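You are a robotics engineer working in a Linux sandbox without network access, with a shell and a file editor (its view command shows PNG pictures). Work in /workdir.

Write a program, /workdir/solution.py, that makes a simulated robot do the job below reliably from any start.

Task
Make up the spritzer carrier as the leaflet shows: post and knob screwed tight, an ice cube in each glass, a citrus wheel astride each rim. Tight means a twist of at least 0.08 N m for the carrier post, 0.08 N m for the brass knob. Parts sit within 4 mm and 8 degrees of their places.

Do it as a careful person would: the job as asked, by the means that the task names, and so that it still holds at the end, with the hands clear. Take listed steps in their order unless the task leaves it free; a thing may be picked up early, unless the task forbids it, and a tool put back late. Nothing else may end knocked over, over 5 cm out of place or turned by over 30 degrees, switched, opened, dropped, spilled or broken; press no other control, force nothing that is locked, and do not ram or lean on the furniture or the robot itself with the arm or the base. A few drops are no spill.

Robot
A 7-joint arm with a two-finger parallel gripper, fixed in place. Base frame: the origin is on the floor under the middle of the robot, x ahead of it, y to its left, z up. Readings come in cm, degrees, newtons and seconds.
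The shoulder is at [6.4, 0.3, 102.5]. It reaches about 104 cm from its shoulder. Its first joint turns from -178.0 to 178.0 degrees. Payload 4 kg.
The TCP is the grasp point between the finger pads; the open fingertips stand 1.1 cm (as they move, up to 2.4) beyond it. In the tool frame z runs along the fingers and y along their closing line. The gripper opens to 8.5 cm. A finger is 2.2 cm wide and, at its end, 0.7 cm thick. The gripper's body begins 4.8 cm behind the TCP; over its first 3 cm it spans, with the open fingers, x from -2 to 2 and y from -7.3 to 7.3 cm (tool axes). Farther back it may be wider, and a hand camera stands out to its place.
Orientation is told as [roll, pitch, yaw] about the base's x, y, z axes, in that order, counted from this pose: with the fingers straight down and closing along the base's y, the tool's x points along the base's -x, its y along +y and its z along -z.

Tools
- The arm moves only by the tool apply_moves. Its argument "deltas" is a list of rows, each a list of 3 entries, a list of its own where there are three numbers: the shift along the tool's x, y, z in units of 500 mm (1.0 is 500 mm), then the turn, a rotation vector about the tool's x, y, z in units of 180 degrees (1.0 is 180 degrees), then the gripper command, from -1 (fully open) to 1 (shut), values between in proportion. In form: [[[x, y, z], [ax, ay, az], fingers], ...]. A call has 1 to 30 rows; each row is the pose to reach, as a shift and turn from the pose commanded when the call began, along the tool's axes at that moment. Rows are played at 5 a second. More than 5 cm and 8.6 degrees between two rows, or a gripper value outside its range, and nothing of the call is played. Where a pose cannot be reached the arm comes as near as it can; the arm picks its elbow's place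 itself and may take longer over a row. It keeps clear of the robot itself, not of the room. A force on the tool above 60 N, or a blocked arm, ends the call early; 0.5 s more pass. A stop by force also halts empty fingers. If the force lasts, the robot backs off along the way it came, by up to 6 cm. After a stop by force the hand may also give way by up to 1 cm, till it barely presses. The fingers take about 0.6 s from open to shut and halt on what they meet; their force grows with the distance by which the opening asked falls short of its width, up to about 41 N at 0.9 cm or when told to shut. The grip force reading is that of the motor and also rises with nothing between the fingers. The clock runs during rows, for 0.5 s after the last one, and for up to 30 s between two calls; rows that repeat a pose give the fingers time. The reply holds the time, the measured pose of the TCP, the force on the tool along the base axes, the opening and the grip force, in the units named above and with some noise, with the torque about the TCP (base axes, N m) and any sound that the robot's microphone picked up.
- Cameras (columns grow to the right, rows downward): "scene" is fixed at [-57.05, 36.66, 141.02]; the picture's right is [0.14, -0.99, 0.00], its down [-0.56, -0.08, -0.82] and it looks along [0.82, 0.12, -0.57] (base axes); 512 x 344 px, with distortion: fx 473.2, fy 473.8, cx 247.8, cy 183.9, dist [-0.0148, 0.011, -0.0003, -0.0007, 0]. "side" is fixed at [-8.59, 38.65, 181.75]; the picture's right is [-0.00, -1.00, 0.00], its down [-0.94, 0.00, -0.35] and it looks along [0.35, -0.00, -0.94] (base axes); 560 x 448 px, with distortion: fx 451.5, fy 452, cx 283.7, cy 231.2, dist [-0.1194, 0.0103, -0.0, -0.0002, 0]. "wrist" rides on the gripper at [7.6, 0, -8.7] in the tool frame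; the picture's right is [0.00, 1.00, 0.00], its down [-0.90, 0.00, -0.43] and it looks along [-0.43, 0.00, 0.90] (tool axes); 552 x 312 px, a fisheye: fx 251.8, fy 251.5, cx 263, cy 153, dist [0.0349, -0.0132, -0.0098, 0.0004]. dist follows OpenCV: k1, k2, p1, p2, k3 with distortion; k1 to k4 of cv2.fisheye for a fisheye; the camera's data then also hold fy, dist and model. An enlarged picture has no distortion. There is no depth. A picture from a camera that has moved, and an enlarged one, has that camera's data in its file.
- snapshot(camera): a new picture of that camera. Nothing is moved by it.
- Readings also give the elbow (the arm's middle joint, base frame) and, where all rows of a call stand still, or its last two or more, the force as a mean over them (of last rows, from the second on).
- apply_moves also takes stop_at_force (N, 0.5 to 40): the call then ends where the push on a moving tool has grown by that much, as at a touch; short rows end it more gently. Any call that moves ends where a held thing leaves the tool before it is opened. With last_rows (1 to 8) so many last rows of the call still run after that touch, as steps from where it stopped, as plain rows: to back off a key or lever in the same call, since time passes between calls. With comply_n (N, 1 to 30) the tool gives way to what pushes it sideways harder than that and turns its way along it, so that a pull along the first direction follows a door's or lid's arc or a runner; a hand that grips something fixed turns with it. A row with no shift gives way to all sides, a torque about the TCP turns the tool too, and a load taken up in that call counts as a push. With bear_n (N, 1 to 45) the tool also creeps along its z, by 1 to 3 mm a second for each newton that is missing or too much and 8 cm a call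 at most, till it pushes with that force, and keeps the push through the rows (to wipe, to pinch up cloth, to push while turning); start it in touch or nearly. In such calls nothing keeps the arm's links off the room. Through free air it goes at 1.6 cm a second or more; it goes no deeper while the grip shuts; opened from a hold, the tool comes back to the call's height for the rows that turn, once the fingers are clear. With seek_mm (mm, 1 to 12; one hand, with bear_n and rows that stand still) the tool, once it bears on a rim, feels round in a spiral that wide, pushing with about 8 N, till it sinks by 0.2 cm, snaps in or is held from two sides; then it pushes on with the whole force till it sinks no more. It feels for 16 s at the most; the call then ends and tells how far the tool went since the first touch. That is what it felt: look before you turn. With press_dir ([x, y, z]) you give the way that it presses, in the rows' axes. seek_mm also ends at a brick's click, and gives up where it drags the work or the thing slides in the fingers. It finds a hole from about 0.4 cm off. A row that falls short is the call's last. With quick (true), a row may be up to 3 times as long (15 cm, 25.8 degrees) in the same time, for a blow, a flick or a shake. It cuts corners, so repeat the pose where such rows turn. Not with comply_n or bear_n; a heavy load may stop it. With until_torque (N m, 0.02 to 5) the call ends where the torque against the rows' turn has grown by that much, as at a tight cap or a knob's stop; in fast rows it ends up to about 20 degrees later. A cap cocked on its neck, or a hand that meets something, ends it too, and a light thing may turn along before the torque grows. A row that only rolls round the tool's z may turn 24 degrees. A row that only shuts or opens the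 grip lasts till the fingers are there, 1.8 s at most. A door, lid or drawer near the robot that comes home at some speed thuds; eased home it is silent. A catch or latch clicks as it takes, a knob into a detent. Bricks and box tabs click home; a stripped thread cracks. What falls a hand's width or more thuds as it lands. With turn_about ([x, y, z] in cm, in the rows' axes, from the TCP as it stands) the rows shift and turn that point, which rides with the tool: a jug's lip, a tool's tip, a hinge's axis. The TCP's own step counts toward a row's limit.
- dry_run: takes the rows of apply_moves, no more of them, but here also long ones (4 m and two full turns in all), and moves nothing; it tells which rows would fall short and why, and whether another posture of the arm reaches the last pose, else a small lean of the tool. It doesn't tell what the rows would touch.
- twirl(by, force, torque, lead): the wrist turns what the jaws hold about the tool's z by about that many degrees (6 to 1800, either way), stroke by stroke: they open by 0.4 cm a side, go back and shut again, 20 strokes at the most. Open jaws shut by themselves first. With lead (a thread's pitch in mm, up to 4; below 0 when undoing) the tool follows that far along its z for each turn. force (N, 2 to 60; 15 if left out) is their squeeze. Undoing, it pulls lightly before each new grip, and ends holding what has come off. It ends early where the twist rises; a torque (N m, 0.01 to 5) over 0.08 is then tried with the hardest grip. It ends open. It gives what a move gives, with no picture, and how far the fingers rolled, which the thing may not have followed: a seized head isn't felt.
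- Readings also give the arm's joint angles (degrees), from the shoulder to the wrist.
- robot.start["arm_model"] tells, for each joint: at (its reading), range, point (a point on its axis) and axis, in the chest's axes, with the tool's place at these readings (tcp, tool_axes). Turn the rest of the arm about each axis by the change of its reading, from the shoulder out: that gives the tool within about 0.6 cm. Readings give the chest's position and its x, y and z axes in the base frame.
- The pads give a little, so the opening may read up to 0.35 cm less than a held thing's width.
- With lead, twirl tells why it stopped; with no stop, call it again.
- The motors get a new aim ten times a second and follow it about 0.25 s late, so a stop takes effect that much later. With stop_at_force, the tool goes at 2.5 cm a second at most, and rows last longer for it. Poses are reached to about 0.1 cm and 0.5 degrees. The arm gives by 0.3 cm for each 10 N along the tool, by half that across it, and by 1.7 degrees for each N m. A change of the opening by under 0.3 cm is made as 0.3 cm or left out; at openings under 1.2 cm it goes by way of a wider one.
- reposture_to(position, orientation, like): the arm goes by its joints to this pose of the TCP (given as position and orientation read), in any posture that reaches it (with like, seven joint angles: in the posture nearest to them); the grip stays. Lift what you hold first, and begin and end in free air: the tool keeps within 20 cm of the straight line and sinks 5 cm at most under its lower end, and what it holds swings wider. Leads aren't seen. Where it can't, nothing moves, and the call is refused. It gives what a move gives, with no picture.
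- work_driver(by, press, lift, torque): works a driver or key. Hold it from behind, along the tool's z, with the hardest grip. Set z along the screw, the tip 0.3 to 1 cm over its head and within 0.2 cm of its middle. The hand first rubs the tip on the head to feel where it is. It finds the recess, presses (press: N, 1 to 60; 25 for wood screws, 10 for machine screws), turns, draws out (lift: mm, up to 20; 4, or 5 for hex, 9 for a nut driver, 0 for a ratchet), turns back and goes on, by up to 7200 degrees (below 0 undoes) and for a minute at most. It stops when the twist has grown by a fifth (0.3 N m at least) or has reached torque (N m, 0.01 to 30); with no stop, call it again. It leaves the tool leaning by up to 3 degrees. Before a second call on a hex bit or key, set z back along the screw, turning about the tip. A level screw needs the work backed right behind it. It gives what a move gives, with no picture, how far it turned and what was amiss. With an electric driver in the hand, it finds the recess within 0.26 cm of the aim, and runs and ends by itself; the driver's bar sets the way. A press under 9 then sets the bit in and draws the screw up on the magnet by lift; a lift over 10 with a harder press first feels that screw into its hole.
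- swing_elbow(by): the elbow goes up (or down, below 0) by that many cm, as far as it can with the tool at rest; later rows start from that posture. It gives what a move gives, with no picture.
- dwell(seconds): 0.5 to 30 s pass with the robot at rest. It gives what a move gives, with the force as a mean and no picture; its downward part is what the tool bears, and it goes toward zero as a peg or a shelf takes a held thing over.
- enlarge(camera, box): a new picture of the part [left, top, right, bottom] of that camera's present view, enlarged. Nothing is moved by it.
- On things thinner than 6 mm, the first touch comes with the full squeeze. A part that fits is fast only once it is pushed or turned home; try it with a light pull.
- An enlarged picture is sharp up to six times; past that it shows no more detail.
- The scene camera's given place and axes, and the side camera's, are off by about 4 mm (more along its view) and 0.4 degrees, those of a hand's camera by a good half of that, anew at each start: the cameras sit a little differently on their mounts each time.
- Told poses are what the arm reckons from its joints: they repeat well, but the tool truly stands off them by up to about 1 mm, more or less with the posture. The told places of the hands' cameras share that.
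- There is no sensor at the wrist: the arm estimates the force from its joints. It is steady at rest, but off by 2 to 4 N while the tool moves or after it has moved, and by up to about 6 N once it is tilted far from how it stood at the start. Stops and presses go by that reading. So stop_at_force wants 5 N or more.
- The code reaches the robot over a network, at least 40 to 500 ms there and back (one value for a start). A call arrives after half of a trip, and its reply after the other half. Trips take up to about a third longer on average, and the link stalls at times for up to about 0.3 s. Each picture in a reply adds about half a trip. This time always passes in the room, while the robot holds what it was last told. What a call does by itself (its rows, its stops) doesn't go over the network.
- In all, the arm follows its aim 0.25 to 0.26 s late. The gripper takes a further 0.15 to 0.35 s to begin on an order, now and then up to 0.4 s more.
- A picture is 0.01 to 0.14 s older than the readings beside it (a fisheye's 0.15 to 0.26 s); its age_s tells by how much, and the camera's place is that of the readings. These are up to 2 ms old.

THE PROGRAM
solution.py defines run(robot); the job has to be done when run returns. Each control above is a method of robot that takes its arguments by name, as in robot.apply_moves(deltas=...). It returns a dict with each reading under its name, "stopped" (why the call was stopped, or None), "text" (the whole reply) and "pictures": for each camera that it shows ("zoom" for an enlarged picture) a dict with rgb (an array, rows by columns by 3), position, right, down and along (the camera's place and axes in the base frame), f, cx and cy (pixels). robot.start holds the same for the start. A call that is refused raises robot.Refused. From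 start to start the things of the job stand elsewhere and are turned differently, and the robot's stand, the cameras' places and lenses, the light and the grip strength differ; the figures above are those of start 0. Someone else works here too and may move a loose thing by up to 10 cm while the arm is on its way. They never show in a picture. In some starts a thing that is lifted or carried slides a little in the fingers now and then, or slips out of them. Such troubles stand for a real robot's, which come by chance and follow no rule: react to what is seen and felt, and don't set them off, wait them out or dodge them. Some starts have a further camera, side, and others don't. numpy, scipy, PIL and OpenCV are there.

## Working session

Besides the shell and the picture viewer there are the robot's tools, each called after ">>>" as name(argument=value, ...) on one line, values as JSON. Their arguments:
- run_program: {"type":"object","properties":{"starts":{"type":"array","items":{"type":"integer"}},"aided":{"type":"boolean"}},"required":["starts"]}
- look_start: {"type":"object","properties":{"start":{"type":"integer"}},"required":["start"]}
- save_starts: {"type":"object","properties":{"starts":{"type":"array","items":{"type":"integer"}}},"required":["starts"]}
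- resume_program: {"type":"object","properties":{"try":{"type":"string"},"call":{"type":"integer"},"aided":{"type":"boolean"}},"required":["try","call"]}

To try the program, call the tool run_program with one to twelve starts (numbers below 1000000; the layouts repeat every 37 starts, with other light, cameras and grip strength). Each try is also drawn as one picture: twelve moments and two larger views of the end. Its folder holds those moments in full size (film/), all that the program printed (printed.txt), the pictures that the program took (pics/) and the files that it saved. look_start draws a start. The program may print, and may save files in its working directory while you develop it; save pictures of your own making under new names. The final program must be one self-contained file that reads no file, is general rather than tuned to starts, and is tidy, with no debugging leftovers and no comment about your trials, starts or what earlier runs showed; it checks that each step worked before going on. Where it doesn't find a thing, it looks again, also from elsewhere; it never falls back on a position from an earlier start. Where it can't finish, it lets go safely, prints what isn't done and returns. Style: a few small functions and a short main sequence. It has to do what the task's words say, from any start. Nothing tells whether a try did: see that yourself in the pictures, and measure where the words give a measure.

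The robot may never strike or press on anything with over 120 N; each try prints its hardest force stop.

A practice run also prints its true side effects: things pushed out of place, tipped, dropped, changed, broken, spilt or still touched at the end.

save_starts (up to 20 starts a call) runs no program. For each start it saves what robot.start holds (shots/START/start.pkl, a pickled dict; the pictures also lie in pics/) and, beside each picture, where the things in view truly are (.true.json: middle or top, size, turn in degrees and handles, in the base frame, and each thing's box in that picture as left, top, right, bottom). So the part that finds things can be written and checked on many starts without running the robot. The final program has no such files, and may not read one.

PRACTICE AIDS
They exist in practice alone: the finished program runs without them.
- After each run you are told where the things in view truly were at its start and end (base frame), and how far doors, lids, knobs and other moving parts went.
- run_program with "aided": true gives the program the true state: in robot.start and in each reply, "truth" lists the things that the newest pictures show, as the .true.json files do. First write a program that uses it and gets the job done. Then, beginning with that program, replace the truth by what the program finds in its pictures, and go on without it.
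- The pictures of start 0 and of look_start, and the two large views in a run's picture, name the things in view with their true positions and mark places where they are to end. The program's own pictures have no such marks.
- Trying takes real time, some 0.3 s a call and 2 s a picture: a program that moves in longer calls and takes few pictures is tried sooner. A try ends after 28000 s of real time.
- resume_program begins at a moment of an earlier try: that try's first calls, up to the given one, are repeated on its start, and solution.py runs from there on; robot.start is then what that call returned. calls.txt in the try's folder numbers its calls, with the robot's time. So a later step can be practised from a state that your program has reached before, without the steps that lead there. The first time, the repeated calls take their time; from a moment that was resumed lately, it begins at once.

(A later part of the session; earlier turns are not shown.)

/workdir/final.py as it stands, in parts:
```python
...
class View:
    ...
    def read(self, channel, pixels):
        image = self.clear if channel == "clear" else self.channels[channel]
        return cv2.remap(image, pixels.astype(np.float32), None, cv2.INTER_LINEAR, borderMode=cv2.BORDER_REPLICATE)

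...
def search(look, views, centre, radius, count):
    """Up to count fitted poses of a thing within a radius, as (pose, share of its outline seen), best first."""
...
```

>>> run_program(starts=[215,219,220,221,222,223,224,225,226,227,228,229])

```text
start 215: the program ran to its end; ended at 1171 s after 371 calls; force stops 0; side effects: none; picture: runs/088_start215/film.png
truly, at the start (base frame, cm): spritzer carrier middle [44.6, 54.1, 76.0], turned 42.0 degrees; spritzer glass middle [33.0, 38.9, 78.2], turned -84.0 degrees; berry ice cube middle [48.5, 27.0, 75.9], turned -75.0 degrees; lime wheel middle [60.8, 41.5, 76.9], turned 36.0 degrees; spritzer glass middle [23.5, 81.5, 78.2], turned -178.0 degrees; berry ice cube middle [50.6, 21.4, 75.9], turned -71.0 degrees; lemon wheel middle [63.8, 37.3, 76.9], turned 36.0 degrees; spritzer glass middle [28.2, 69.0, 78.2], turned -177.0 degrees; berry ice cube middle [54.0, 29.1, 75.9], turned -67.0 degrees; lime wheel middle [66.9, 33.1, 76.9], turned 36.0 degrees; spritzer glass middle [18.0, 66.1, 78.2], turned 53.0 degrees; berry ice cube middle [56.2, 23.5, 75.9], turned -63.0 degrees; lemon wheel middle [69.9, 28.9, 76.9], turned 36.0 degrees; carrier post middle [35.7, 75.1, 75.4], turned 137.0 degrees; brass knob middle [24.0, 47.2, 75.6], turned -166.0 degrees; ice dish middle [52.3, 25.2, 74.6], turned -69.0 degrees
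truly, at the end (base frame, cm): spritzer carrier middle [44.4, 54.0, 76.0], turned 31.0 degrees; spritzer glass middle [46.3, 61.4, 79.4], turned -43.0 degrees; berry ice cube middle [37.0, 55.9, 77.5], turned 32.0 degrees; lime wheel middle [46.9, 64.0, 83.0], turned 76.0 degrees; spritzer glass middle [42.5, 46.7, 79.4], turned -154.0 degrees; berry ice cube middle [51.7, 52.0, 77.5], turned -149.0 degrees; lemon wheel middle [34.4, 56.7, 83.0], turned 166.0 degrees; spritzer glass middle [37.0, 55.8, 79.4], turned 89.0 degrees; berry ice cube middle [42.5, 46.6, 77.5], turned -61.0 degrees; lime wheel middle [41.8, 44.1, 83.0], turned 76.0 degrees; spritzer glass middle [51.7, 52.1, 79.4], turned 169.0 degrees; berry ice cube middle [46.3, 61.4, 77.5], turned -59.0 degrees; lemon wheel middle [54.4, 51.5, 83.0], turned -14.0 degrees; carrier post middle [44.4, 54.0, 83.6], turned 162.0 degrees; brass knob middle [44.4, 54.0, 91.0], turned -40.0 degrees; leaflet middle [60.7, 72.0, 87.3], turned -45.0 degrees
14 done 748 s  ['centre_ice', 'centre_ice', 'turn_ice'] c 0.09/0 c 0.05/2 c 0.06/-1 c 0.09/0 w 0.01/0 w 0.08/0 w 0.12/1 w 0.04/0

start 219: the program ran to its end; ended at 1014 s after 344 calls; force stops 0; side effects: none; picture: runs/088_start219/film.png
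truly, at the start (base frame, cm): spritzer carrier middle [44.8, 41.4, 76.0], turned -48.0 degrees; spritzer glass middle [32.1, 56.2, 78.2], turned -119.0 degrees; berry ice cube middle [49.4, 16.9, 75.9], turned -61.0 degrees; lime wheel middle [63.2, 32.8, 76.9], turned 28.0 degrees; spritzer glass middle [7.0, 58.7, 78.2], turned 65.0 degrees; berry ice cube middle [52.9, 12.0, 75.9], turned -57.0 degrees; lemon wheel middle [65.6, 28.2, 76.9], turned 28.0 degrees; spritzer glass middle [18.0, 72.9, 78.2], turned 143.0 degrees; berry ice cube middle [54.3, 20.3, 75.9], turned -53.0 degrees; lime wheel middle [68.1, 23.6, 76.9], turned 28.0 degrees; spritzer glass middle [26.1, 30.3, 78.2], turned -57.0 degrees; berry ice cube middle [57.8, 15.4, 75.9], turned -49.0 degrees; lemon wheel middle [70.5, 19.0, 76.9], turned 28.0 degrees; carrier post middle [20.6, 54.6, 75.4], turned 129.0 degrees; brass knob middle [18.1, 42.2, 75.6], turned 42.0 degrees; ice dish middle [53.6, 16.1, 74.6], turned -55.0 degrees
truly, at the end (base frame, cm): spritzer carrier middle [44.8, 41.3, 76.0], turned -58.0 degrees; spritzer glass middle [52.3, 39.8, 79.4], turned -87.0 degrees; berry ice cube middle [52.3, 39.6, 77.5], turned -148.0 degrees; lime wheel middle [54.8, 39.1, 83.0], turned -13.0 degrees; spritzer glass middle [46.4, 48.8, 79.4], turned 97.0 degrees; berry ice cube middle [46.4, 48.8, 77.5], turned 32.0 degrees; lemon wheel middle [47.1, 51.4, 83.0], turned 77.0 degrees; spritzer glass middle [43.2, 33.9, 79.4], turned 97.0 degrees; berry ice cube middle [37.3, 43.2, 77.5], turned -58.0 degrees; lime wheel middle [34.7, 43.5, 83.0], turned 168.0 degrees; spritzer glass middle [37.4, 43.1, 79.4], turned -46.0 degrees; berry ice cube middle [42.9, 33.9, 77.5],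 turned 32.0 degrees; lemon wheel middle [42.6, 31.3, 83.0], turned -103.0 degrees; carrier post middle [44.8, 41.3, 83.6], turned 146.0 degrees; brass knob middle [44.8, 41.3, 91.0], turned 160.0 degrees; leaflet middle [55.0, 66.4, 87.3], turned -54.0 degrees
14 done 666 s  ['centre_ice', 'turn_ice', 'turn_ice'] c 0.15/1 c 0.26/-1 c 0.07/1 c 0.07/0 w 0.06/0 w 0.11/0 w 0.12/-0 w 0.10/-0

start 220: the program ran to its end; ended at 1026 s after 378 calls; force stops 0; side effects: none; picture: runs/088_start220/film.png
truly, at the start (base frame, cm): spritzer carrier middle [45.3, 45.6, 76.0], turned -136.0 degrees; spritzer glass middle [20.5, 44.3, 78.2], turned 51.0 degrees; berry ice cube middle [50.3, 18.1, 75.9], turned -56.0 degrees; lime wheel middle [63.0, 31.1, 76.9], turned 64.0 degrees; spritzer glass middle [20.6, 66.1, 78.2], turned 56.0 degrees; berry ice cube middle [54.1, 13.5, 75.9], turned -52.0 degrees; lemon wheel middle [67.7, 28.9, 76.9], turned 64.0 degrees; spritzer glass middle [41.1, 71.7, 78.2], turned 37.0 degrees; berry ice cube middle [54.9, 21.9, 75.9], turned -48.0 degrees; lime wheel middle [72.4, 26.6, 76.9], turned 64.0 degrees; spritzer glass middle [26.6, 51.7, 78.2], turned -101.0 degrees; berry ice cube middle [58.7, 17.4, 75.9], turned -44.0 degrees; lemon wheel middle [77.1, 24.4, 76.9], turned 64.0 degrees; carrier post middle [34.5, 31.4, 75.4], turned 105.0 degrees; brass knob middle [31.6, 62.9, 75.6], turned 81.0 degrees; ice dish middle [54.5, 17.7, 74.6], turned -50.0 degrees
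truly, at the end (base frame, cm): spritzer carrier middle [45.2, 45.6, 76.0], turned -143.0 degrees; spritzer glass middle [46.3, 53.1, 79.4], turned -12.0 degrees; berry ice cube middle [37.6, 46.7, 77.5], turned -142.0 degrees; lime wheel middle [46.6, 55.9, 83.0], turned 82.0 degrees; spritzer glass middle [37.6, 46.7, 79.4], turned 77.0 degrees; berry ice cube middle [52.8, 44.5, 77.5], turned 131.0 degrees; lemon wheel middle [55.5, 44.2, 83.0], turned -8.0 degrees; spritzer glass middle [44.1, 38.1, 79.4], turned 108.0 degrees; berry ice cube middle [44.1, 38.2, 77.5], turned -144.0 degrees; lime wheel middle [43.8, 35.4, 83.0], turned 82.0 degrees; spritzer glass middle [52.8, 44.5, 79.4], turned -64.0 degrees; berry ice cube middle [46.3, 53.1, 77.5], turned -53.0 degrees; lemon wheel middle [34.9, 47.0, 83.0], turned -8.0 degrees; carrier post middle [45.2, 45.6, 83.6], turned 136.0 degrees; brass knob middle [45.2, 45.6, 91.0], turned -157.0 degrees; leaflet middle [67.2, 57.3, 87.3], turned -48.0 degrees
14 done 681 s  ['centre_ice', 'centre_ice', 'centre_ice'] c 0.01/-0 c 0.04/3 c 0.15/-1 c 0.11/4 w 0.07/0 w 0.06/-0 w 0.07/-0 w 0.03/0

start 221: the program ran to its end; ended at 1106 s after 334 calls; force stops 0; side effects: none; picture: runs/088_start221/film.png
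truly, at the start (base frame, cm): spritzer carrier middle [41.4, 44.7, 76.0], turned -52.0 degrees; spritzer glass middle [12.8, 68.7, 78.2], turned 105.0 degrees; berry ice cube middle [43.5, 17.8, 75.9], turned -52.0 degrees; lime wheel middle [58.8, 32.5, 76.9], turned 34.0 degrees; spritzer glass middle [28.3, 84.8, 78.2], turned 52.0 degrees; berry ice cube middle [47.6, 13.4, 75.9], turned -48.0 degrees; lemon wheel middle [61.7, 28.2, 76.9], turned 34.0 degrees; spritzer glass middle [21.3, 41.9, 78.2], turned 25.0 degrees; berry ice cube middle [47.8, 21.9, 75.9], turned -44.0 degrees; lime wheel middle [64.6, 23.9, 76.9], turned 34.0 degrees; spritzer glass middle [30.6, 66.6, 78.2], turned 135.0 degrees; berry ice cube middle [52.0, 17.6, 75.9], turned -40.0 degrees; lemon wheel middle [67.5, 19.5, 76.9], turned 34.0 degrees; carrier post middle [18.2, 60.9, 75.4], turned 23.0 degrees; brass knob middle [29.1, 55.3, 75.6], turned 99.0 degrees
truly, at the end (base frame, cm): spritzer carrier middle [41.3, 44.8, 76.0], turned -53.0 degrees; spritzer glass middle [48.9, 43.8, 79.4], turned 173.0 degrees; berry ice cube middle [40.5, 37.2, 77.5], turned -143.0 degrees; lime wheel middle [51.6, 43.5, 83.0], turned -8.0 degrees; spritzer glass middle [40.4, 37.2, 79.4], turned 90.0 degrees; berry ice cube middle [33.9, 45.7, 77.5], turned 127.0 degrees; lemon wheel middle [40.1, 34.5, 83.0], turned -98.0 degrees; spritzer glass middle [42.4, 52.3, 79.4], turned 145.0 degrees; berry ice cube middle [48.9, 43.8, 77.5], turned 37.0 degrees; lime wheel middle [31.2, 46.1, 83.0], turned 172.0 degrees; spritzer glass middle [33.8, 45.8, 79.4], turned 102.0 degrees; berry ice cube middle [42.5, 52.3, 77.5], turned -142.0 degrees; lemon wheel middle [42.7, 54.9, 83.0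], turned 83.0 degrees; carrier post middle [41.3, 44.8, 83.6], turned -83.0 degrees; brass knob middle [41.3, 44.8, 91.0], turned 141.0 degrees; leaflet middle [54.0, 69.7, 87.3], turned -42.0 degrees
14 done 704 s  ['seek', 'centre_ice', 'turn_ice'] c 0.15/2 c 0.08/-1 c 0.01/-0 c 0.10/0 w 0.03/0 w 0.11/-0 w 0.06/-1 w 0.11/-0

start 222: the program ran to its end; ended at 1240 s after 458 calls; force stops 0; side effects: none; picture: runs/088_start222/film.png
truly, at the start (base frame, cm): spritzer carrier middle [23.4, 37.8, 76.0], turned -134.0 degrees; spritzer glass middle [-5.1, 58.3, 78.2], turned -19.0 degrees; berry ice cube middle [31.4, 22.4, 75.9], turned -46.0 degrees; lime wheel middle [51.7, 37.2, 76.9], turned 28.0 degrees; spritzer glass middle [8.3, 77.5, 78.2], turned -112.0 degrees; berry ice cube middle [36.0, 18.6, 75.9], turned -42.0 degrees; lemon wheel middle [54.1, 32.6, 76.9], turned 28.0 degrees; spritzer glass middle [15.5, 52.7, 78.2], turned 99.0 degrees; berry ice cube middle [35.2, 27.0, 75.9], turned -38.0 degrees; lime wheel middle [56.5, 28.0, 76.9], turned 28.0 degrees; spritzer glass middle [8.4, 59.4, 78.2], turned -35.0 degrees; berry ice cube middle [39.9, 23.2, 75.9], turned -34.0 degrees; lemon wheel middle [59.0, 23.4, 76.9], turned 28.0 degrees; carrier post middle [35.7, 51.1, 75.4], turned 129.0 degrees; brass knob middle [21.5, 63.2, 75.6], turned -137.0 degrees; ice dish middle [35.6, 22.8, 74.6], turned -40.0 degrees
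truly, at the end (base frame, cm): spritzer carrier middle [23.5, 37.6, 76.0], turned -144.0 degrees; spritzer glass middle [16.0, 38.7, 79.4], turned 18.0 degrees; berry ice cube middle [22.2, 30.1, 77.5], turned -53.0 degrees; lime wheel middle [21.9, 27.4, 83.0], turned 81.0 degrees; spritzer glass middle [22.4, 30.1, 79.4], turned -65.0 degrees; berry ice cube middle [15.9, 38.7, 77.5], turned 36.0 degrees; lemon wheel middle [13.4, 39.2, 83.0], turned 172.0 degrees; spritzer glass middle [24.7, 45.1, 79.4], turned -49.0 degrees; berry ice cube middle [31.0, 36.6, 77.5], turned 38.0 degrees; lime wheel middle [25.0, 47.9, 83.0], turned 81.0 degrees; spritzer glass middle [31.0, 36.6, 79.4], turned 2.0 degrees; berry ice cube middle [24.6, 45.2, 77.5], turned -55.0 degrees; lemon wheel middle [33.7, 36.1, 83.0], turned -9.0 degrees; carrier post middle [23.5, 37.6, 83.6], turned -73.0 degrees; brass knob middle [23.5, 37.6, 91.0], turned 3.0 degrees; ice dish middle [35.6, 22.8, 74.6], turned -40.0 degrees
14 done 804 s  ['centre_ice', 'centre_ice', 'centre_ice', 'centre_ice', 'turn_ice'] c 0.09/-1 c 0.16/2 c 0.11/0 c 0.14/2 w 0.08/0 w 0.07/0 w 0.03/0 w 0.10/-0

start 223: the program ran to its end; ended at 1288 s after 547 calls; force stops 0; side effects: none; picture: runs/088_start223/film.png
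truly, at the start (base frame, cm): spritzer carrier middle [42.8, 54.9, 76.0], turned 38.0 degrees; spritzer glass middle [23.5, 45.1, 78.2], turned -132.0 degrees; berry ice cube middle [46.9, 22.7, 75.9], turned -54.0 degrees; lime wheel middle [58.4, 43.8, 76.9], turned 49.0 degrees; spritzer glass middle [11.1, 59.1, 78.2], turned 6.0 degrees; berry ice cube middle [50.9, 18.3, 75.9], turned -50.0 degrees; lemon wheel middle [62.3, 40.4, 76.9], turned 49.0 degrees; spritzer glass middle [24.5, 61.0, 78.2], turned 19.0 degrees; berry ice cube middle [51.4, 26.8, 75.9], turned -46.0 degrees; lime wheel middle [66.3, 37.0, 76.9], turned 49.0 degrees; spritzer glass middle [22.3, 78.5, 78.2], turned -22.0 degrees; berry ice cube middle [55.4, 22.3, 75.9], turned -42.0 degrees; lemon wheel middle [70.2, 33.6, 76.9], turned 49.0 degrees; carrier post middle [15.9, 69.5, 75.4], turned 121.0 degrees; brass knob middle [34.1, 77.0, 75.6], turned -172.0 degrees; ice dish middle [51.1, 22.5, 74.6], turned -48.0 degrees
truly, at the end (base frame, cm): spritzer carrier middle [42.7, 54.9, 76.0], turned 25.0 degrees; spritzer glass middle [45.3, 62.1, 79.4], turned -97.0 degrees; berry ice cube middle [35.4, 57.6, 77.5], turned -64.0 degrees; lime wheel middle [46.0, 64.7, 83.0], turned 71.0 degrees; spritzer glass middle [35.5, 57.5, 79.4], turned 35.0 degrees; berry ice cube middle [50.0, 52.3, 77.5], turned 115.0 degrees; lemon wheel middle [57.8, 51.6, 74.4], turned 82.0 degrees; spritzer glass middle [40.1, 47.8, 79.4], turned -47.0 degrees; berry ice cube middle [40.2, 47.9, 77.5], turned -155.0 degrees; lime wheel middle [66.3, 37.0, 76.9], turned 49.0 degrees; spritzer glass middle [49.9, 52.4, 79.4], turned -52.0 degrees; berry ice cube middle [45.1, 62.2, 77.5], turned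 -64.0 degrees; lemon wheel middle [52.4, 51.4, 83.0], turned -19.0 degrees; carrier post middle [42.7, 54.9, 83.6], turned 98.0 degrees; brass knob middle [42.7, 54.9, 91.0], turned -105.0 degrees; leaflet middle [65.0, 65.8, 87.3], turned -48.0 degrees
12 done 853 s  ['post:fill the thing has slipped from the fingers', 'make_room', 'centre_ice', 'lemon wheel:line_up the thing has slipped from the fingers', 'make_room', 'lemon wheel:make_room the lemon wheel is out of reach', 'make_room', 'lemon wheel:make_room the lemon wheel is out of reach', 'make_room', 'lemon wheel:make_room the lemon wheel is out of reach', 'make_room', 'lemon wheel:make_room the lemon wheel is out of reach', 'make_room', 'lemon wheel:make_room the lemon wheel is out of reach', 'make_room', 'lemon wheel:make_room the lemon wheel is out of reach'] c 0.12/-0 c 0.08/0 c 0.13/-0 c 0.16/0 w 0.13/0 w 0.00/-0 w 0.00/0 w 0.07/0

start 224: the program ran to its end; ended at 1117 s after 354 calls; force stops 0; side effects: none; picture: runs/088_start224/film.png
truly, at the start (base frame, cm): spritzer carrier middle [42.7, 36.3, 76.0], turned -43.0 degrees; spritzer glass middle [16.7, 45.8, 78.2], turned -53.0 degrees; berry ice cube middle [45.7, 11.4, 75.9], turned -43.0 degrees; lime wheel middle [54.6, 25.0, 76.9], turned 48.0 degrees; spritzer glass middle [18.2, 68.0, 78.2], turned 40.0 degrees; berry ice cube middle [50.5, 7.8, 75.9], turned -39.0 degrees; lemon wheel middle [58.5, 21.5, 76.9], turned 48.0 degrees; spritzer glass middle [26.9, 60.2, 78.2], turned -33.0 degrees; berry ice cube middle [49.3, 16.2, 75.9], turned -35.0 degrees; lime wheel middle [62.4, 18.1, 76.9], turned 48.0 degrees; spritzer glass middle [11.8, 39.4, 78.2], turned 48.0 degrees; berry ice cube middle [54.1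, 12.6, 75.9], turned -31.0 degrees; lemon wheel middle [66.3, 14.6, 76.9], turned 48.0 degrees; carrier post middle [18.1, 34.4, 75.2], turned 156.0 degrees; brass knob middle [9.0, 57.4, 75.6], turned -120.0 degrees; ice dish middle [49.9, 12.0, 74.6], turned -37.0 degrees
truly, at the end (base frame, cm): spritzer carrier middle [42.7, 36.3, 76.0], turned -47.0 degrees; spritzer glass middle [42.5, 28.7, 79.4], turned 77.0 degrees; berry ice cube middle [42.6, 28.8, 77.5], turned -49.0 degrees; lime wheel middle [53.2, 35.9, 83.0], turned -2.0 degrees; spritzer glass middle [50.4, 36.0, 79.4], turned 122.0 degrees; berry ice cube middle [35.1, 36.5, 77.5], turned -137.0 degrees; lemon wheel middle [43.1, 46.6, 83.0], turned 88.0 degrees; spritzer glass middle [43.1, 43.9, 79.4], turned 106.0 degrees; berry ice cube middle [50.4, 36.1, 77.5], turned 40.0 degrees; lime wheel middle [32.4, 36.6, 83.0], turned 178.0 degrees; spritzer glass middle [35.2, 36.6, 79.4], turned 21.0 degrees; berry ice cube middle [43.1, 44.0, 77.5], turned -138.0 degrees; lemon wheel middle [42.4, 25.9, 83.0], turned -92.0 degrees; carrier post middle [42.7, 36.3, 83.6], turned -79.0 degrees; brass knob middle [42.7, 36.3, 91.0], turned -4.0 degrees; leaflet middle [59.7, 54.5, 87.3], turned -37.0 degrees
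14 done 747 s  ['centre_ice', 'turn_ice'] c 0.08/0 c 0.21/-2 c 0.08/-4 c 0.13/-0 w 0.06/0 w 0.06/0 w 0.09/0 w 0.04/-0

start 225: the program ran to its end; ended at 950 s after 317 calls; force stops 0; side effects: none; picture: runs/088_start225/film.png
truly, at the start (base frame, cm): spritzer carrier middle [33.2, 41.0, 76.0], turned 151.0 degrees; spritzer glass middle [26.1, 19.4, 78.2], turned -109.0 degrees; berry ice cube middle [43.2, 10.3, 75.9], turned -36.0 degrees; lime wheel middle [54.4, 32.3, 76.9], turned 30.0 degrees; spritzer glass middle [6.8, 64.8, 78.2], turned -173.0 degrees; berry ice cube middle [48.4, 7.3, 75.9], turned -32.0 degrees; lemon wheel middle [57.0, 27.8, 76.9], turned 30.0 degrees; spritzer glass middle [7.0, 45.9, 78.2], turned -67.0 degrees; berry ice cube middle [46.2, 15.5, 75.9], turned -28.0 degrees; lime wheel middle [59.6, 23.3, 76.9], turned 30.0 degrees; spritzer glass middle [15.8, 53.9, 78.2], turned -123.0 degrees; berry ice cube middle [51.4, 12.5, 75.9], turned -24.0 degrees; lemon wheel middle [62.2, 18.8, 76.9], turned 30.0 degrees; carrier post middle [15.3, 34.0, 75.4], turned -57.0 degrees; brass knob middle [25.4, 65.4, 75.6], turned 143.0 degrees; ice dish middle [47.3, 11.4, 74.6], turned -30.0 degrees
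truly, at the end (base frame, cm): spritzer carrier middle [33.1, 41.2, 76.0], turned 140.0 degrees; spritzer glass middle [33.8, 33.7, 79.4], turned 32.0 degrees; berry ice cube middle [33.7, 33.6, 77.5], turned -127.0 degrees; lime wheel middle [43.4, 42.2, 83.0], turned 5.0 degrees; spritzer glass middle [25.5, 40.5, 79.4], turned 148.0 degrees; berry ice cube middle [25.3, 40.5, 77.5], turned 54.0 degrees; lemon wheel middle [32.1, 51.6, 83.0], turned 96.0 degrees; spritzer glass middle [32.3, 48.9, 79.4], turned -116.0 degrees; berry ice cube middle [40.6, 42.0, 77.5], turned -129.0 degrees; lime wheel middle [22.8, 40.3, 83.0], turned -174.0 degrees; spritzer glass middle [40.7, 41.9, 79.4], turned -163.0 degrees; berry ice cube middle [32.5, 48.9, 77.5], turned 141.0 degrees; lemon wheel middle [34.0, 31.0, 83.0], turned -84.0 degrees; carrier post middle [33.1, 41.2, 83.6], turned -46.0 degrees; brass knob middle [33.1, 41.2, 91.0], turned -89.0 degrees; leaflet middle [53.4, 58.5, 87.3], turned -46.0 degrees
14 done 630 s  ['seek', 'turn_ice'] c 0.23/4 c 0.03/3 c 0.07/1 c 0.12/1 w 0.01/0 w 0.11/0 w 0.04/-0 w 0.04/0

start 226: the program ran to its end; ended at 1169 s after 424 calls; force stops 0; side effects: none; picture: runs/088_start226/film.png
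truly, at the start (base frame, cm): spritzer carrier middle [44.5, 37.1, 76.0], turned -76.0 degrees; spritzer glass middle [18.2, 38.9, 78.2], turned -149.0 degrees; berry ice cube middle [50.6, 8.5, 75.9], turned -63.0 degrees; lime wheel middle [61.3, 19.8, 76.9], turned 56.0 degrees; spritzer glass middle [21.6, 28.0, 78.2], turned 118.0 degrees; berry ice cube middle [53.8, 3.5, 75.9], turned -59.0 degrees; lemon wheel middle [65.6, 16.9, 76.9], turned 56.0 degrees; spritzer glass middle [14.1, 48.9, 78.2], turned -38.0 degrees; berry ice cube middle [55.6, 11.8, 75.9], turned -55.0 degrees; lime wheel middle [70.0, 14.0, 76.9], turned 56.0 degrees; spritzer glass middle [26.8, 51.8, 78.2], turned -44.0 degrees; berry ice cube middle [58.9, 6.8, 75.9], turned -51.0 degrees; lemon wheel middle [74.3, 11.2, 76.9], turned 56.0 degrees; carrier post middle [31.7, 22.1, 75.4], turned 146.0 degrees; brass knob middle [44.3, 69.6, 75.6], turned 14.0 degrees; ice dish middle [54.7, 7.7, 74.6], turned -57.0 degrees
truly, at the end (base frame, cm): spritzer carrier middle [44.4, 37.0, 76.0], turned -82.0 degrees; spritzer glass middle [49.0, 43.1, 79.4], turned -95.0 degrees; berry ice cube middle [40.0, 30.8, 77.5], turned -82.0 degrees; lime wheel middle [52.7, 30.7, 83.0], turned -37.0 degrees; spritzer glass middle [50.6, 32.5, 79.4], turned 131.0 degrees; berry ice cube middle [50.6, 32.5, 77.5], turned 102.0 degrees; lemon wheel middle [50.6, 45.3, 83.0], turned 53.0 degrees; spritzer glass middle [38.4, 41.6, 79.4], turned -93.0 degrees; berry ice cube middle [38.5, 41.6, 77.5], turned 8.0 degrees; lime wheel middle [36.2, 43.1, 83.0], turned -37.0 degrees; spritzer glass middle [39.9, 30.8, 79.4], turned -126.0 degrees; berry ice cube middle [49.0, 43.0, 77.5], turned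 -82.0 degrees; lemon wheel middle [38.2, 28.7, 83.0], turned 53.0 degrees; carrier post middle [44.4, 37.0, 83.6], turned 106.0 degrees; brass knob middle [44.4, 37.0, 91.0], turned 87.0 degrees; leaflet middle [66.1, 51.9, 87.3], turned -47.0 degrees
14 done 813 s  ['glass:close_on the glass is not in the fingers', 'centre_ice', 'centre_ice'] c 0.14/0 c 0.12/0 c 0.10/5 c 0.13/-1 w 0.06/-0 w 0.06/0 w 0.07/-0 w 0.03/-0

start 227: the program ran to its end; ended at 926 s after 308 calls; force stops 0; side effects: none; picture: runs/088_start227/film.png
truly, at the start (base frame, cm): spritzer carrier middle [41.4, 31.5, 76.0], turned -151.0 degrees; spritzer glass middle [18.5, 43.7, 78.2], turned 124.0 degrees; berry ice cube middle [53.2, 17.3, 75.9], turned -69.0 degrees; lime wheel middle [66.9, 31.2, 76.9], turned 62.0 degrees; spritzer glass middle [32.9, 51.5, 78.2], turned 127.0 degrees; berry ice cube middle [56.0, 12.0, 75.9], turned -65.0 degrees; lemon wheel middle [71.4, 28.7, 76.9], turned 62.0 degrees; spritzer glass middle [35.0, 63.6, 78.2], turned -159.0 degrees; berry ice cube middle [58.5, 20.0, 75.9], turned -61.0 degrees; lime wheel middle [76.0, 26.2, 76.9], turned 62.0 degrees; spritzer glass middle [20.1, 69.6, 78.2], turned 18.0 degrees; berry ice cube middle [61.3, 14.7, 75.9], turned -57.0 degrees; lemon wheel middle [80.6, 23.7, 76.9], turned 62.0 degrees; carrier post middle [11.7, 54.8, 75.4], turned 128.0 degrees; brass knob middle [48.7, 53.7, 75.6], turned 146.0 degrees
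truly, at the end (base frame, cm): spritzer carrier middle [41.3, 31.4, 76.0], turned -154.0 degrees; spritzer glass middle [43.8, 38.6, 79.4], turned 149.0 degrees; berry ice cube middle [48.6, 28.9, 77.5], turned -60.0 degrees; lime wheel middle [44.7, 41.3, 83.0], turned 71.0 degrees; spritzer glass middle [48.6, 29.0, 79.4], turned 153.0 degrees; berry ice cube middle [43.8, 38.5, 77.5], turned 24.0 degrees; lemon wheel middle [51.1, 28.0, 83.0], turned -19.0 degrees; spritzer glass middle [34.1, 33.9, 79.4], turned -113.0 degrees; berry ice cube middle [34.1, 34.0, 77.5], turned -64.0 degrees; lime wheel middle [37.8, 21.7, 83.0], turned 71.0 degrees; spritzer glass middle [38.8, 24.2, 79.4], turned 43.0 degrees; berry ice cube middle [39.0, 24.3, 77.5], turned 25.0 degrees; lemon wheel middle [31.7, 34.9, 83.0], turned -19.0 degrees; carrier post middle [41.3, 31.4, 83.6], turned -84.0 degrees; brass knob middle [41.3, 31.4, 91.0], turned -95.0 degrees; ice dish middle [57.2, 16.0, 74.6], turned -63.0 degrees
14 done 609 s  ['turn_ice'] c 0.11/-3 c 0.04/1 c 0.23/-0 c 0.09/5 w 0.11/0 w 0.15/-1 w 0.04/0 w 0.04/0

start 228: the program ran to its end; ended at 1113 s after 365 calls; force stops 0; side effects: none; picture: runs/088_start228/film.png
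truly, at the start (base frame, cm): spritzer carrier middle [28.5, 40.3, 76.0], turned -110.0 degrees; spritzer glass middle [15.0, 55.5, 78.2], turned -41.0 degrees; berry ice cube middle [39.1, 17.3, 75.9], turned -50.0 degrees; lime wheel middle [48.3, 32.8, 76.9], turned 70.0 degrees; spritzer glass middle [15.9, 72.7, 78.2], turned 108.0 degrees; berry ice cube middle [43.5, 13.1, 75.9], turned -46.0 degrees; lemon wheel middle [53.2, 31.0, 76.9], turned 70.0 degrees; spritzer glass middle [22.6, 62.9, 78.2], turned 148.0 degrees; berry ice cube middle [43.3, 21.6, 75.9], turned -42.0 degrees; lime wheel middle [58.1, 29.3, 76.9], turned 70.0 degrees; spritzer glass middle [-0.4, 68.1, 78.2], turned 171.0 degrees; berry ice cube middle [47.6, 17.4, 75.9], turned -38.0 degrees; lemon wheel middle [63.0, 27.5, 76.9], turned 70.0 degrees; carrier post middle [3.1, 55.5, 75.4], turned -114.0 degrees; brass knob middle [26.0, 70.4, 75.6], turned -70.0 degrees
truly, at the end (base frame, cm): spritzer carrier middle [28.4, 40.2, 76.0], turned -111.0 degrees; spritzer glass middle [35.2, 43.3, 79.4], turned 118.0 degrees; berry ice cube middle [21.7, 37.1, 77.5], turned -23.0 degrees; lime wheel middle [24.2, 49.6, 83.0], turned 114.0 degrees; spritzer glass middle [21.4, 37.1, 79.4], turned 7.0 degrees; berry ice cube middle [31.5, 33.2, 77.5], turned -19.0 degrees; lemon wheel middle [37.7, 44.4, 83.0], turned 24.0 degrees; spritzer glass middle [25.3, 47.1, 79.4], turned -54.0 degrees; berry ice cube middle [25.3, 47.1, 77.5], turned -112.0 degrees; lime wheel middle [32.6, 30.8, 83.0], turned -66.0 degrees; spritzer glass middle [31.5, 33.4, 79.4], turned -171.0 degrees; berry ice cube middle [35.3, 43.3, 77.5], turned 69.0 degrees; lemon wheel middle [18.9, 36.0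, 83.0], turned -156.0 degrees; carrier post middle [28.4, 40.2, 83.6], turned -171.0 degrees; brass knob middle [28.4, 40.2, 91.0], turned -6.0 degrees
14 done 717 s  ['centre_ice'] c 0.02/-1 c 0.26/-2 c 0.04/2 c 0.03/-0 w 0.03/0 w 0.03/-0 w 0.04/0 w 0.10/-0

start 229: the program ran to its end; ended at 1301 s after 416 calls; force stops 0; side effects: none; picture: runs/088_start229/film.png
truly, at the start (base frame, cm): spritzer carrier middle [37.8, 23.8, 76.0], turned -49.0 degrees; spritzer glass middle [29.2, 46.8, 78.2], turned 98.0 degrees; berry ice cube middle [52.2, 12.2, 75.9], turned -74.0 degrees; lime wheel middle [60.9, 32.4, 76.9], turned 47.0 degrees; spritzer glass middle [15.0, 55.1, 78.2], turned 126.0 degrees; berry ice cube middle [54.5, 6.6, 75.9], turned -70.0 degrees; lemon wheel middle [64.7, 28.9, 76.9], turned 47.0 degrees; spritzer glass middle [34.7, 72.1, 78.2], turned 156.0 degrees; berry ice cube middle [57.7, 14.5, 75.9], turned -66.0 degrees; lime wheel middle [68.6, 25.4, 76.9], turned 47.0 degrees; spritzer glass middle [48.4, 35.2, 78.2], turned -40.0 degrees; berry ice cube middle [60.0, 8.9, 75.9], turned -62.0 degrees; lemon wheel middle [72.4, 21.9, 76.9], turned 47.0 degrees; carrier post middle [46.2, 50.9, 75.4], turned 160.0 degrees; brass knob middle [24.8, 61.2, 75.6], turned 34.0 degrees; ice dish middle [56.1, 10.5, 74.6], turned -68.0 degrees
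truly, at the end (base frame, cm): spritzer carrier middle [37.7, 23.8, 76.0], turned -58.0 degrees; spritzer glass middle [39.4, 31.3, 79.4], turned 130.0 degrees; berry ice cube middle [30.3, 25.6, 77.5], turned 28.0 degrees; lime wheel middle [47.8, 21.6, 83.0], turned -13.0 degrees; spritzer glass middle [30.3, 25.6, 79.4], turned 68.0 degrees; berry ice cube middle [45.1, 22.2, 77.5], turned -148.0 degrees; lemon wheel middle [40.0, 33.9, 83.0], turned 77.0 degrees; spritzer glass middle [36.0, 16.5, 79.4], turned -137.0 degrees; berry ice cube middle [36.0, 16.4, 77.5], turned 30.0 degrees; lime wheel middle [27.6, 26.1, 83.0], turned 167.0 degrees; spritzer glass middle [45.2, 22.2, 79.4], turned 2.0 degrees; berry ice cube middle [39.4, 31.0, 77.5], turned -58.0 degrees; lemon wheel middle [35.4, 13.8, 83.0], turned -103.0 degrees; carrier post middle [37.7, 23.8, 83.6], turned 32.0 degrees; brass knob middle [37.7, 23.8, 91.0], turned 143.0 degrees; ice dish middle [56.1, 10.5, 74.6], turned -68.0 degrees
14 done 786 s  ['post:sight the post is no longer where it was', 'centre_ice', 'turn_ice', 'centre_ice'] c 0.13/-6 c 0.04/-2 c 0.13/2 c 0.25/-0 w 0.09/0 w 0.07/-0 w 0.05/0 w 0.06/-0
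```

```bash
cd /workdir; grep -B22 -m1 -A3 "TROUBLE in line_up" runs/088_start223/log.txt | cut -c1-260; grep "^-> survey" runs/088_start223/log.txt | tail -1 | cut -c1-500; grep -B8 -m1 "TROUBLE in fill" runs/088_start223/log.txt | cut -c1-260
```

```text
  #346 apply_m 7  t 969.2 r662 [45.0, 62.73, 95.46] F [0.6, 0.7, 1.2] gap 2.64 0.0 q58,62,10,19,-12,88,15 
 #347 apply_m 4  t 970.8 r663 [43.36, 56.85, 96.96] F [0.4, -0.6, 0.7] gap 8.52 0.1 q58,46,9,51,-11,71,20 
 #348 pic91 [148, 31, 378, 262]
 -> track_carrier q0.94 (42.69 54.89 74.00|25.4 t0.0)
 -> judge post True True q0.00  off [ 0.   0.   0.4  0.   0.   0. ] 
 -> judge knob True True q0.94  off [-0.02  0.02  0.04  0.    0.    0.  ] 
 -> judge glass True True q0.81  off [ 0.04 -0.01 -0.04  0.    0.    0.  ] 
 -> judge cube True True q0.78,0.78,0.78  off [-0.05  0.12  0.    0.    0.    0.17] 
 -> judge lime wheel True True q0.92  off [-0.04  0.11 -0.    0.    0.    0.17] 
fill ==== lemon wheel (52.44 51.41 83.00|-19.6 t0.0)
 close_on wheel (62.35 40.38 76.95|49.1 t0.0) cost 0.9 (1.6, 0.6, 0.8, 2.6, 0, 0.0, True, 0, 0)
  #349 apply_m 8  t 973.7 r666 [61.38, 39.59, 96.58] F [0.0, 0.2, 0.5] gap 8.52 0.0 q37,61,14,18,-13,100,16 
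  #350 apply_m 4  t 975.1 r666 [62.34, 40.33, 89.3] F [0.0, 0.1, 1.0] gap 8.52 0.1 q38,64,14,26,-12,89,17 
  #351 pic92 [202, 63, 323, 185]
  -> sight 0.96 [ 62.32  40.36  76.95] 
  #352 apply_m 2  t 976.9 r668 [62.32, 40.35, 87.83] F [0.1, -0.5, -0.2] gap 2.57 0.0 q38,64,14,29,-12,86,17 
  #353 apply_m 15 {'stop_at_force': 6} t 980.6 r669 [62.27, 40.33, 80.33] F [0.1, -0.4, 2.1] gap 2.57 0.1 q39,67,13,37,-12,76,18 
  #354 apply_m 5  t 982.8 r670 [62.33, 40.36, 80.37] F [0.8, -0.4, 1.5] gap 0.79 42.8 q39,67,13,36,-12,76,18 
 #355 apply_m 7  t 984.8 r671 [62.35, 40.33, 84.6] F [-0.6, -1.0, -0.2] gap 0.79 43.4 q38,65,13,33,-12,82,17 
 put 
  line_up 
   #356 apply_m 14  t 987.2 r673 [57.66, 46.21, 91.58] F [0.1, 0.2, 1.2] gap 0.0 34.4 q44,64,16,22,-15,93,-23 ['stopped in row 9: the held thing left the tool; the commanded pose is now the measured one']
   TROUBLE in line_up the thing has slipped from the fingers
Looking again: the thing has slipped from the fingers.
recover 
 #357 apply_m 7  t 989.2 r674 [55.55, 44.27, 100.6] F [0.3, 0.0, 1.8] gap 0.0 34.5 q44,57,16,20,-14,102,-23 
-> survey mount [-0.15 -0.06  0.06 -0.38  0.26 -0.02] carrier (42.66 54.93 74.00|25.4 t0.0) lime(66.29 36.96 76.95|49.7 t0.0) lemon(58.02 51.61 74.40|-4.0 t90.0) leaflet(58.08 59.59 74.00|-48.1 t0.0)
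  #24 apply_m 9  t 48.4 r41 [15.55, 66.87, 96.6] F [0.2, -0.5, 0.7] gap 8.52 0.0 q80,62,-10,18,10,100,36 
  #25 apply_m 6  t 50.2 r41 [15.96, 69.44, 86.25] F [0.7, -0.4, 0.0] gap 8.52 0.0 q80,69,-10,21,10,90,36 
  #26 pic11 [151, 3, 374, 226]
  -> sight 0.94 [ 15.79  69.59  75.28] 
  #27 apply_m 2  t 51.9 r43 [16.05, 69.24, 84.68] F [1.7, 0.1, 0.0] gap 2.88 0.0 q79,68,-10,26,10,86,36 
  #28 apply_m 15 {'stop_at_force': 6} t 55.5 r44 [16.02, 69.2, 77.14] F [1.2, -0.1, 1.5] gap 2.88 0.0 q79,71,-10,32,10,76,35 
  #29 apply_m 5  t 57.7 r45 [16.01, 69.2, 77.16] F [1.6, -0.1, 2.3] gap 1.8 42.3 q79,71,-10,33,10,76,35 
 #30 apply_m 7  t 59.5 r46 [16.0, 69.14, 81.18] F [0.2, -0.2, -0.2] gap 0.0 34.5 q79,69,-10,30,10,81,35 ['stopped in row 6: the held thing left the tool; the commanded pose is now the measured one']
 TROUBLE in fill the thing has slipped from the fingers
```

View /workdir/runs/088_start223/film.png

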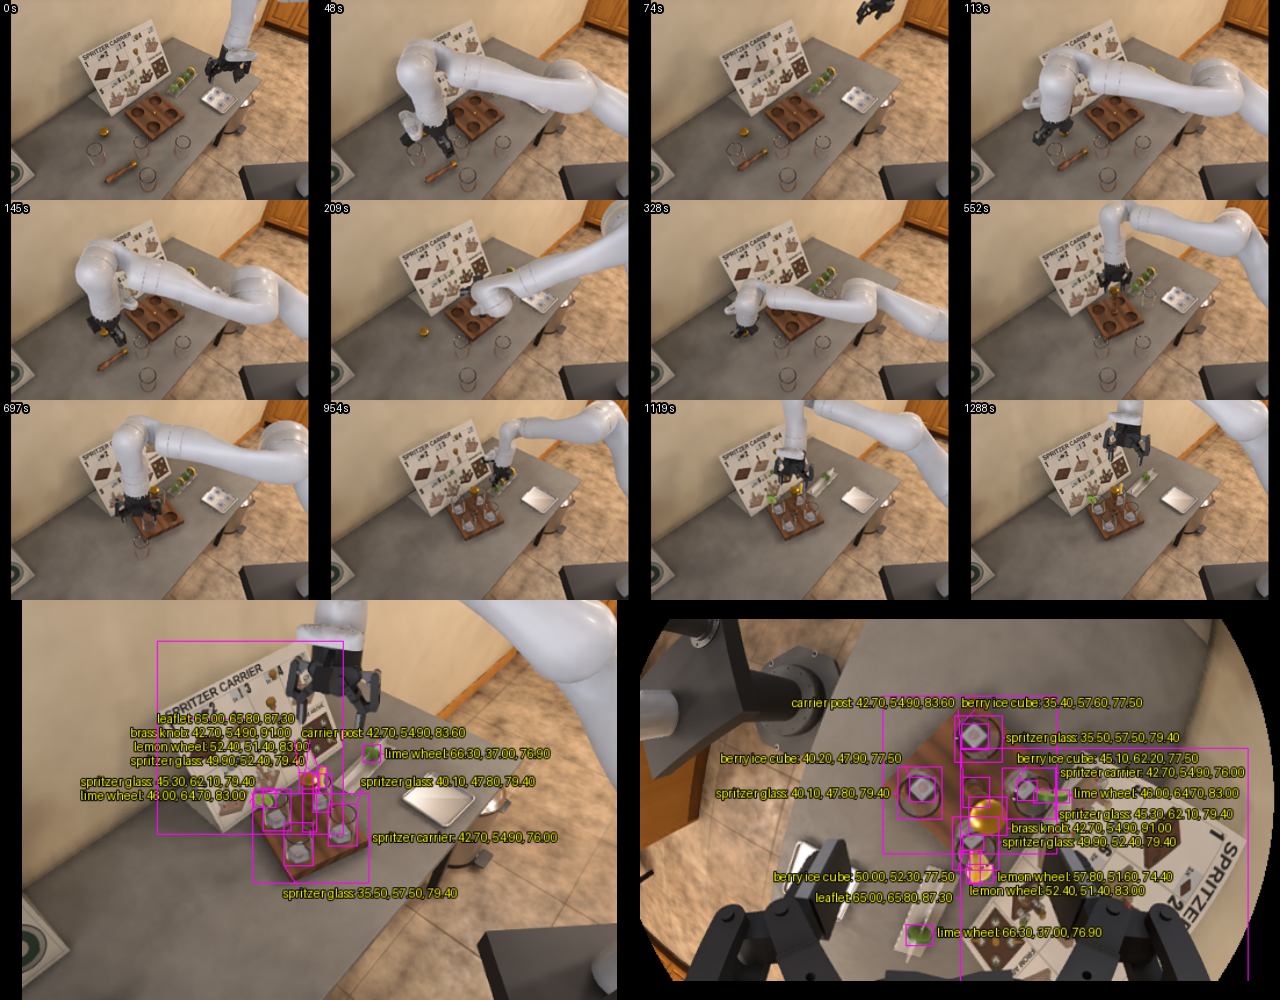

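```bash
cd /workdir; cat tmp/sl.py; ls tmp/mc*.py; python3 - <<'EOF'
import glob,re,collections
C=collections.Counter(); n=0; rows=[]
for d in sorted(glob.glob('/workdir/runs/*/log.txt')):
    run=d.split('/')[-2]
    if int(run[:3])<60 or run[:3] in('084','085','086'): continue
    L=open(d).read().split('\n'); 
    if not any('==== lime wheel' in l or 'Not done' in l for l in L): continue
    n+=1; cur='';ev=[];z=''
    for i,l in enumerate(L):
        if l.strip().startswith('close_on'): cur=l.split()[1]
        if 'TROUBLE' in l and 'close_on' not in l and ('slipped' in l or 'not in the fingers' in l or 'slid' in l):
            m=re.search(r'\[([-\d.]+), ([-\d.]+), ([-\d.]+)\] F',L[i-1]); ev.append(cur+'@'+(m.group(3) if m else '?')); C[cur]+=1
    if ev: rows.append((run,ev,'OK' if 'made up' in '\n'.join(L[-4:]) else 'FAIL'))
print(n,C)
for r in rows: print(*r)
EOF
```

```text
import re,glob,numpy as np
for f in sorted(glob.glob('/workdir/runs/0[5-9]*/log.txt')):
    kind='';last=None
    for l in open(f):
        if m:=re.search(r'close_on (\w+)',l): kind=m.group(1); last=None
        if m:=re.search(r'measure_held (q\S*) .*vs plan \[(.*?)\]',l):
            v=np.array(m.group(2).split(),float)
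            if len(v)==6 and (np.linalg.norm(v[:3])>0.7 or np.linalg.norm(v[3:])>4) and last is None: print(f.split('/')[-2],kind,m.group(1),v); last=1
        if 'TROUBLE in measure_held' in l: print(f.split('/')[-2],kind,'lost')
tmp/mc.py
tmp/mc2.py
tmp/mc3.py
tmp/mc5.py
tmp/mc6.py
tmp/mc7.py
97 Counter({'glass': 12, 'post': 11, 'knob': 7, 'wheel': 5, 'cube': 2})
061_start144 ['post@81.56', 'glass@86.42'] OK
061_start145 ['post@89.25'] FAIL
070_start149 ['glass@85.18', 'glass@86.42'] OK
070_start155 ['wheel@84.48'] OK
070_start156 ['glass@85.26'] OK
070_start158 ['glass@85.18'] OK
071_start160 ['post@81.49', 'wheel@102.01', 'wheel@91.15'] OK
071_start161 ['post@81.65', 'knob@81.51', 'knob@90.35', 'knob@80.86'] FAIL
071_start162 ['glass@94.38'] OK
071_start164 ['post@87.58'] OK
071_start166 ['glass@85.19'] OK
071_start169 ['post@81.12', 'glass@85.13'] OK
072_start161 ['post@86.43'] OK
072_start174 ['knob@88.02', 'knob@81.53'] OK
072_start178 ['cube@94.75'] OK
079_start187 ['cube@99.84'] OK
079_start188 ['knob@87.73'] OK
079_start189 ['post@91.46'] FAIL
079_start192 ['glass@85.46'] OK
079_start193 ['post@?'] OK
080_start189 ['glass@87.19'] OK
083_start196 ['glass@85.22'] OK
083_start199 ['glass@99.31'] OK
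083_start201 ['post@89.91'] OK
083_start204 ['wheel@91.49'] OK
087_start215 ['knob@81.56'] FAIL
088_start223 ['post@81.18', 'wheel@91.58'] FAIL
```

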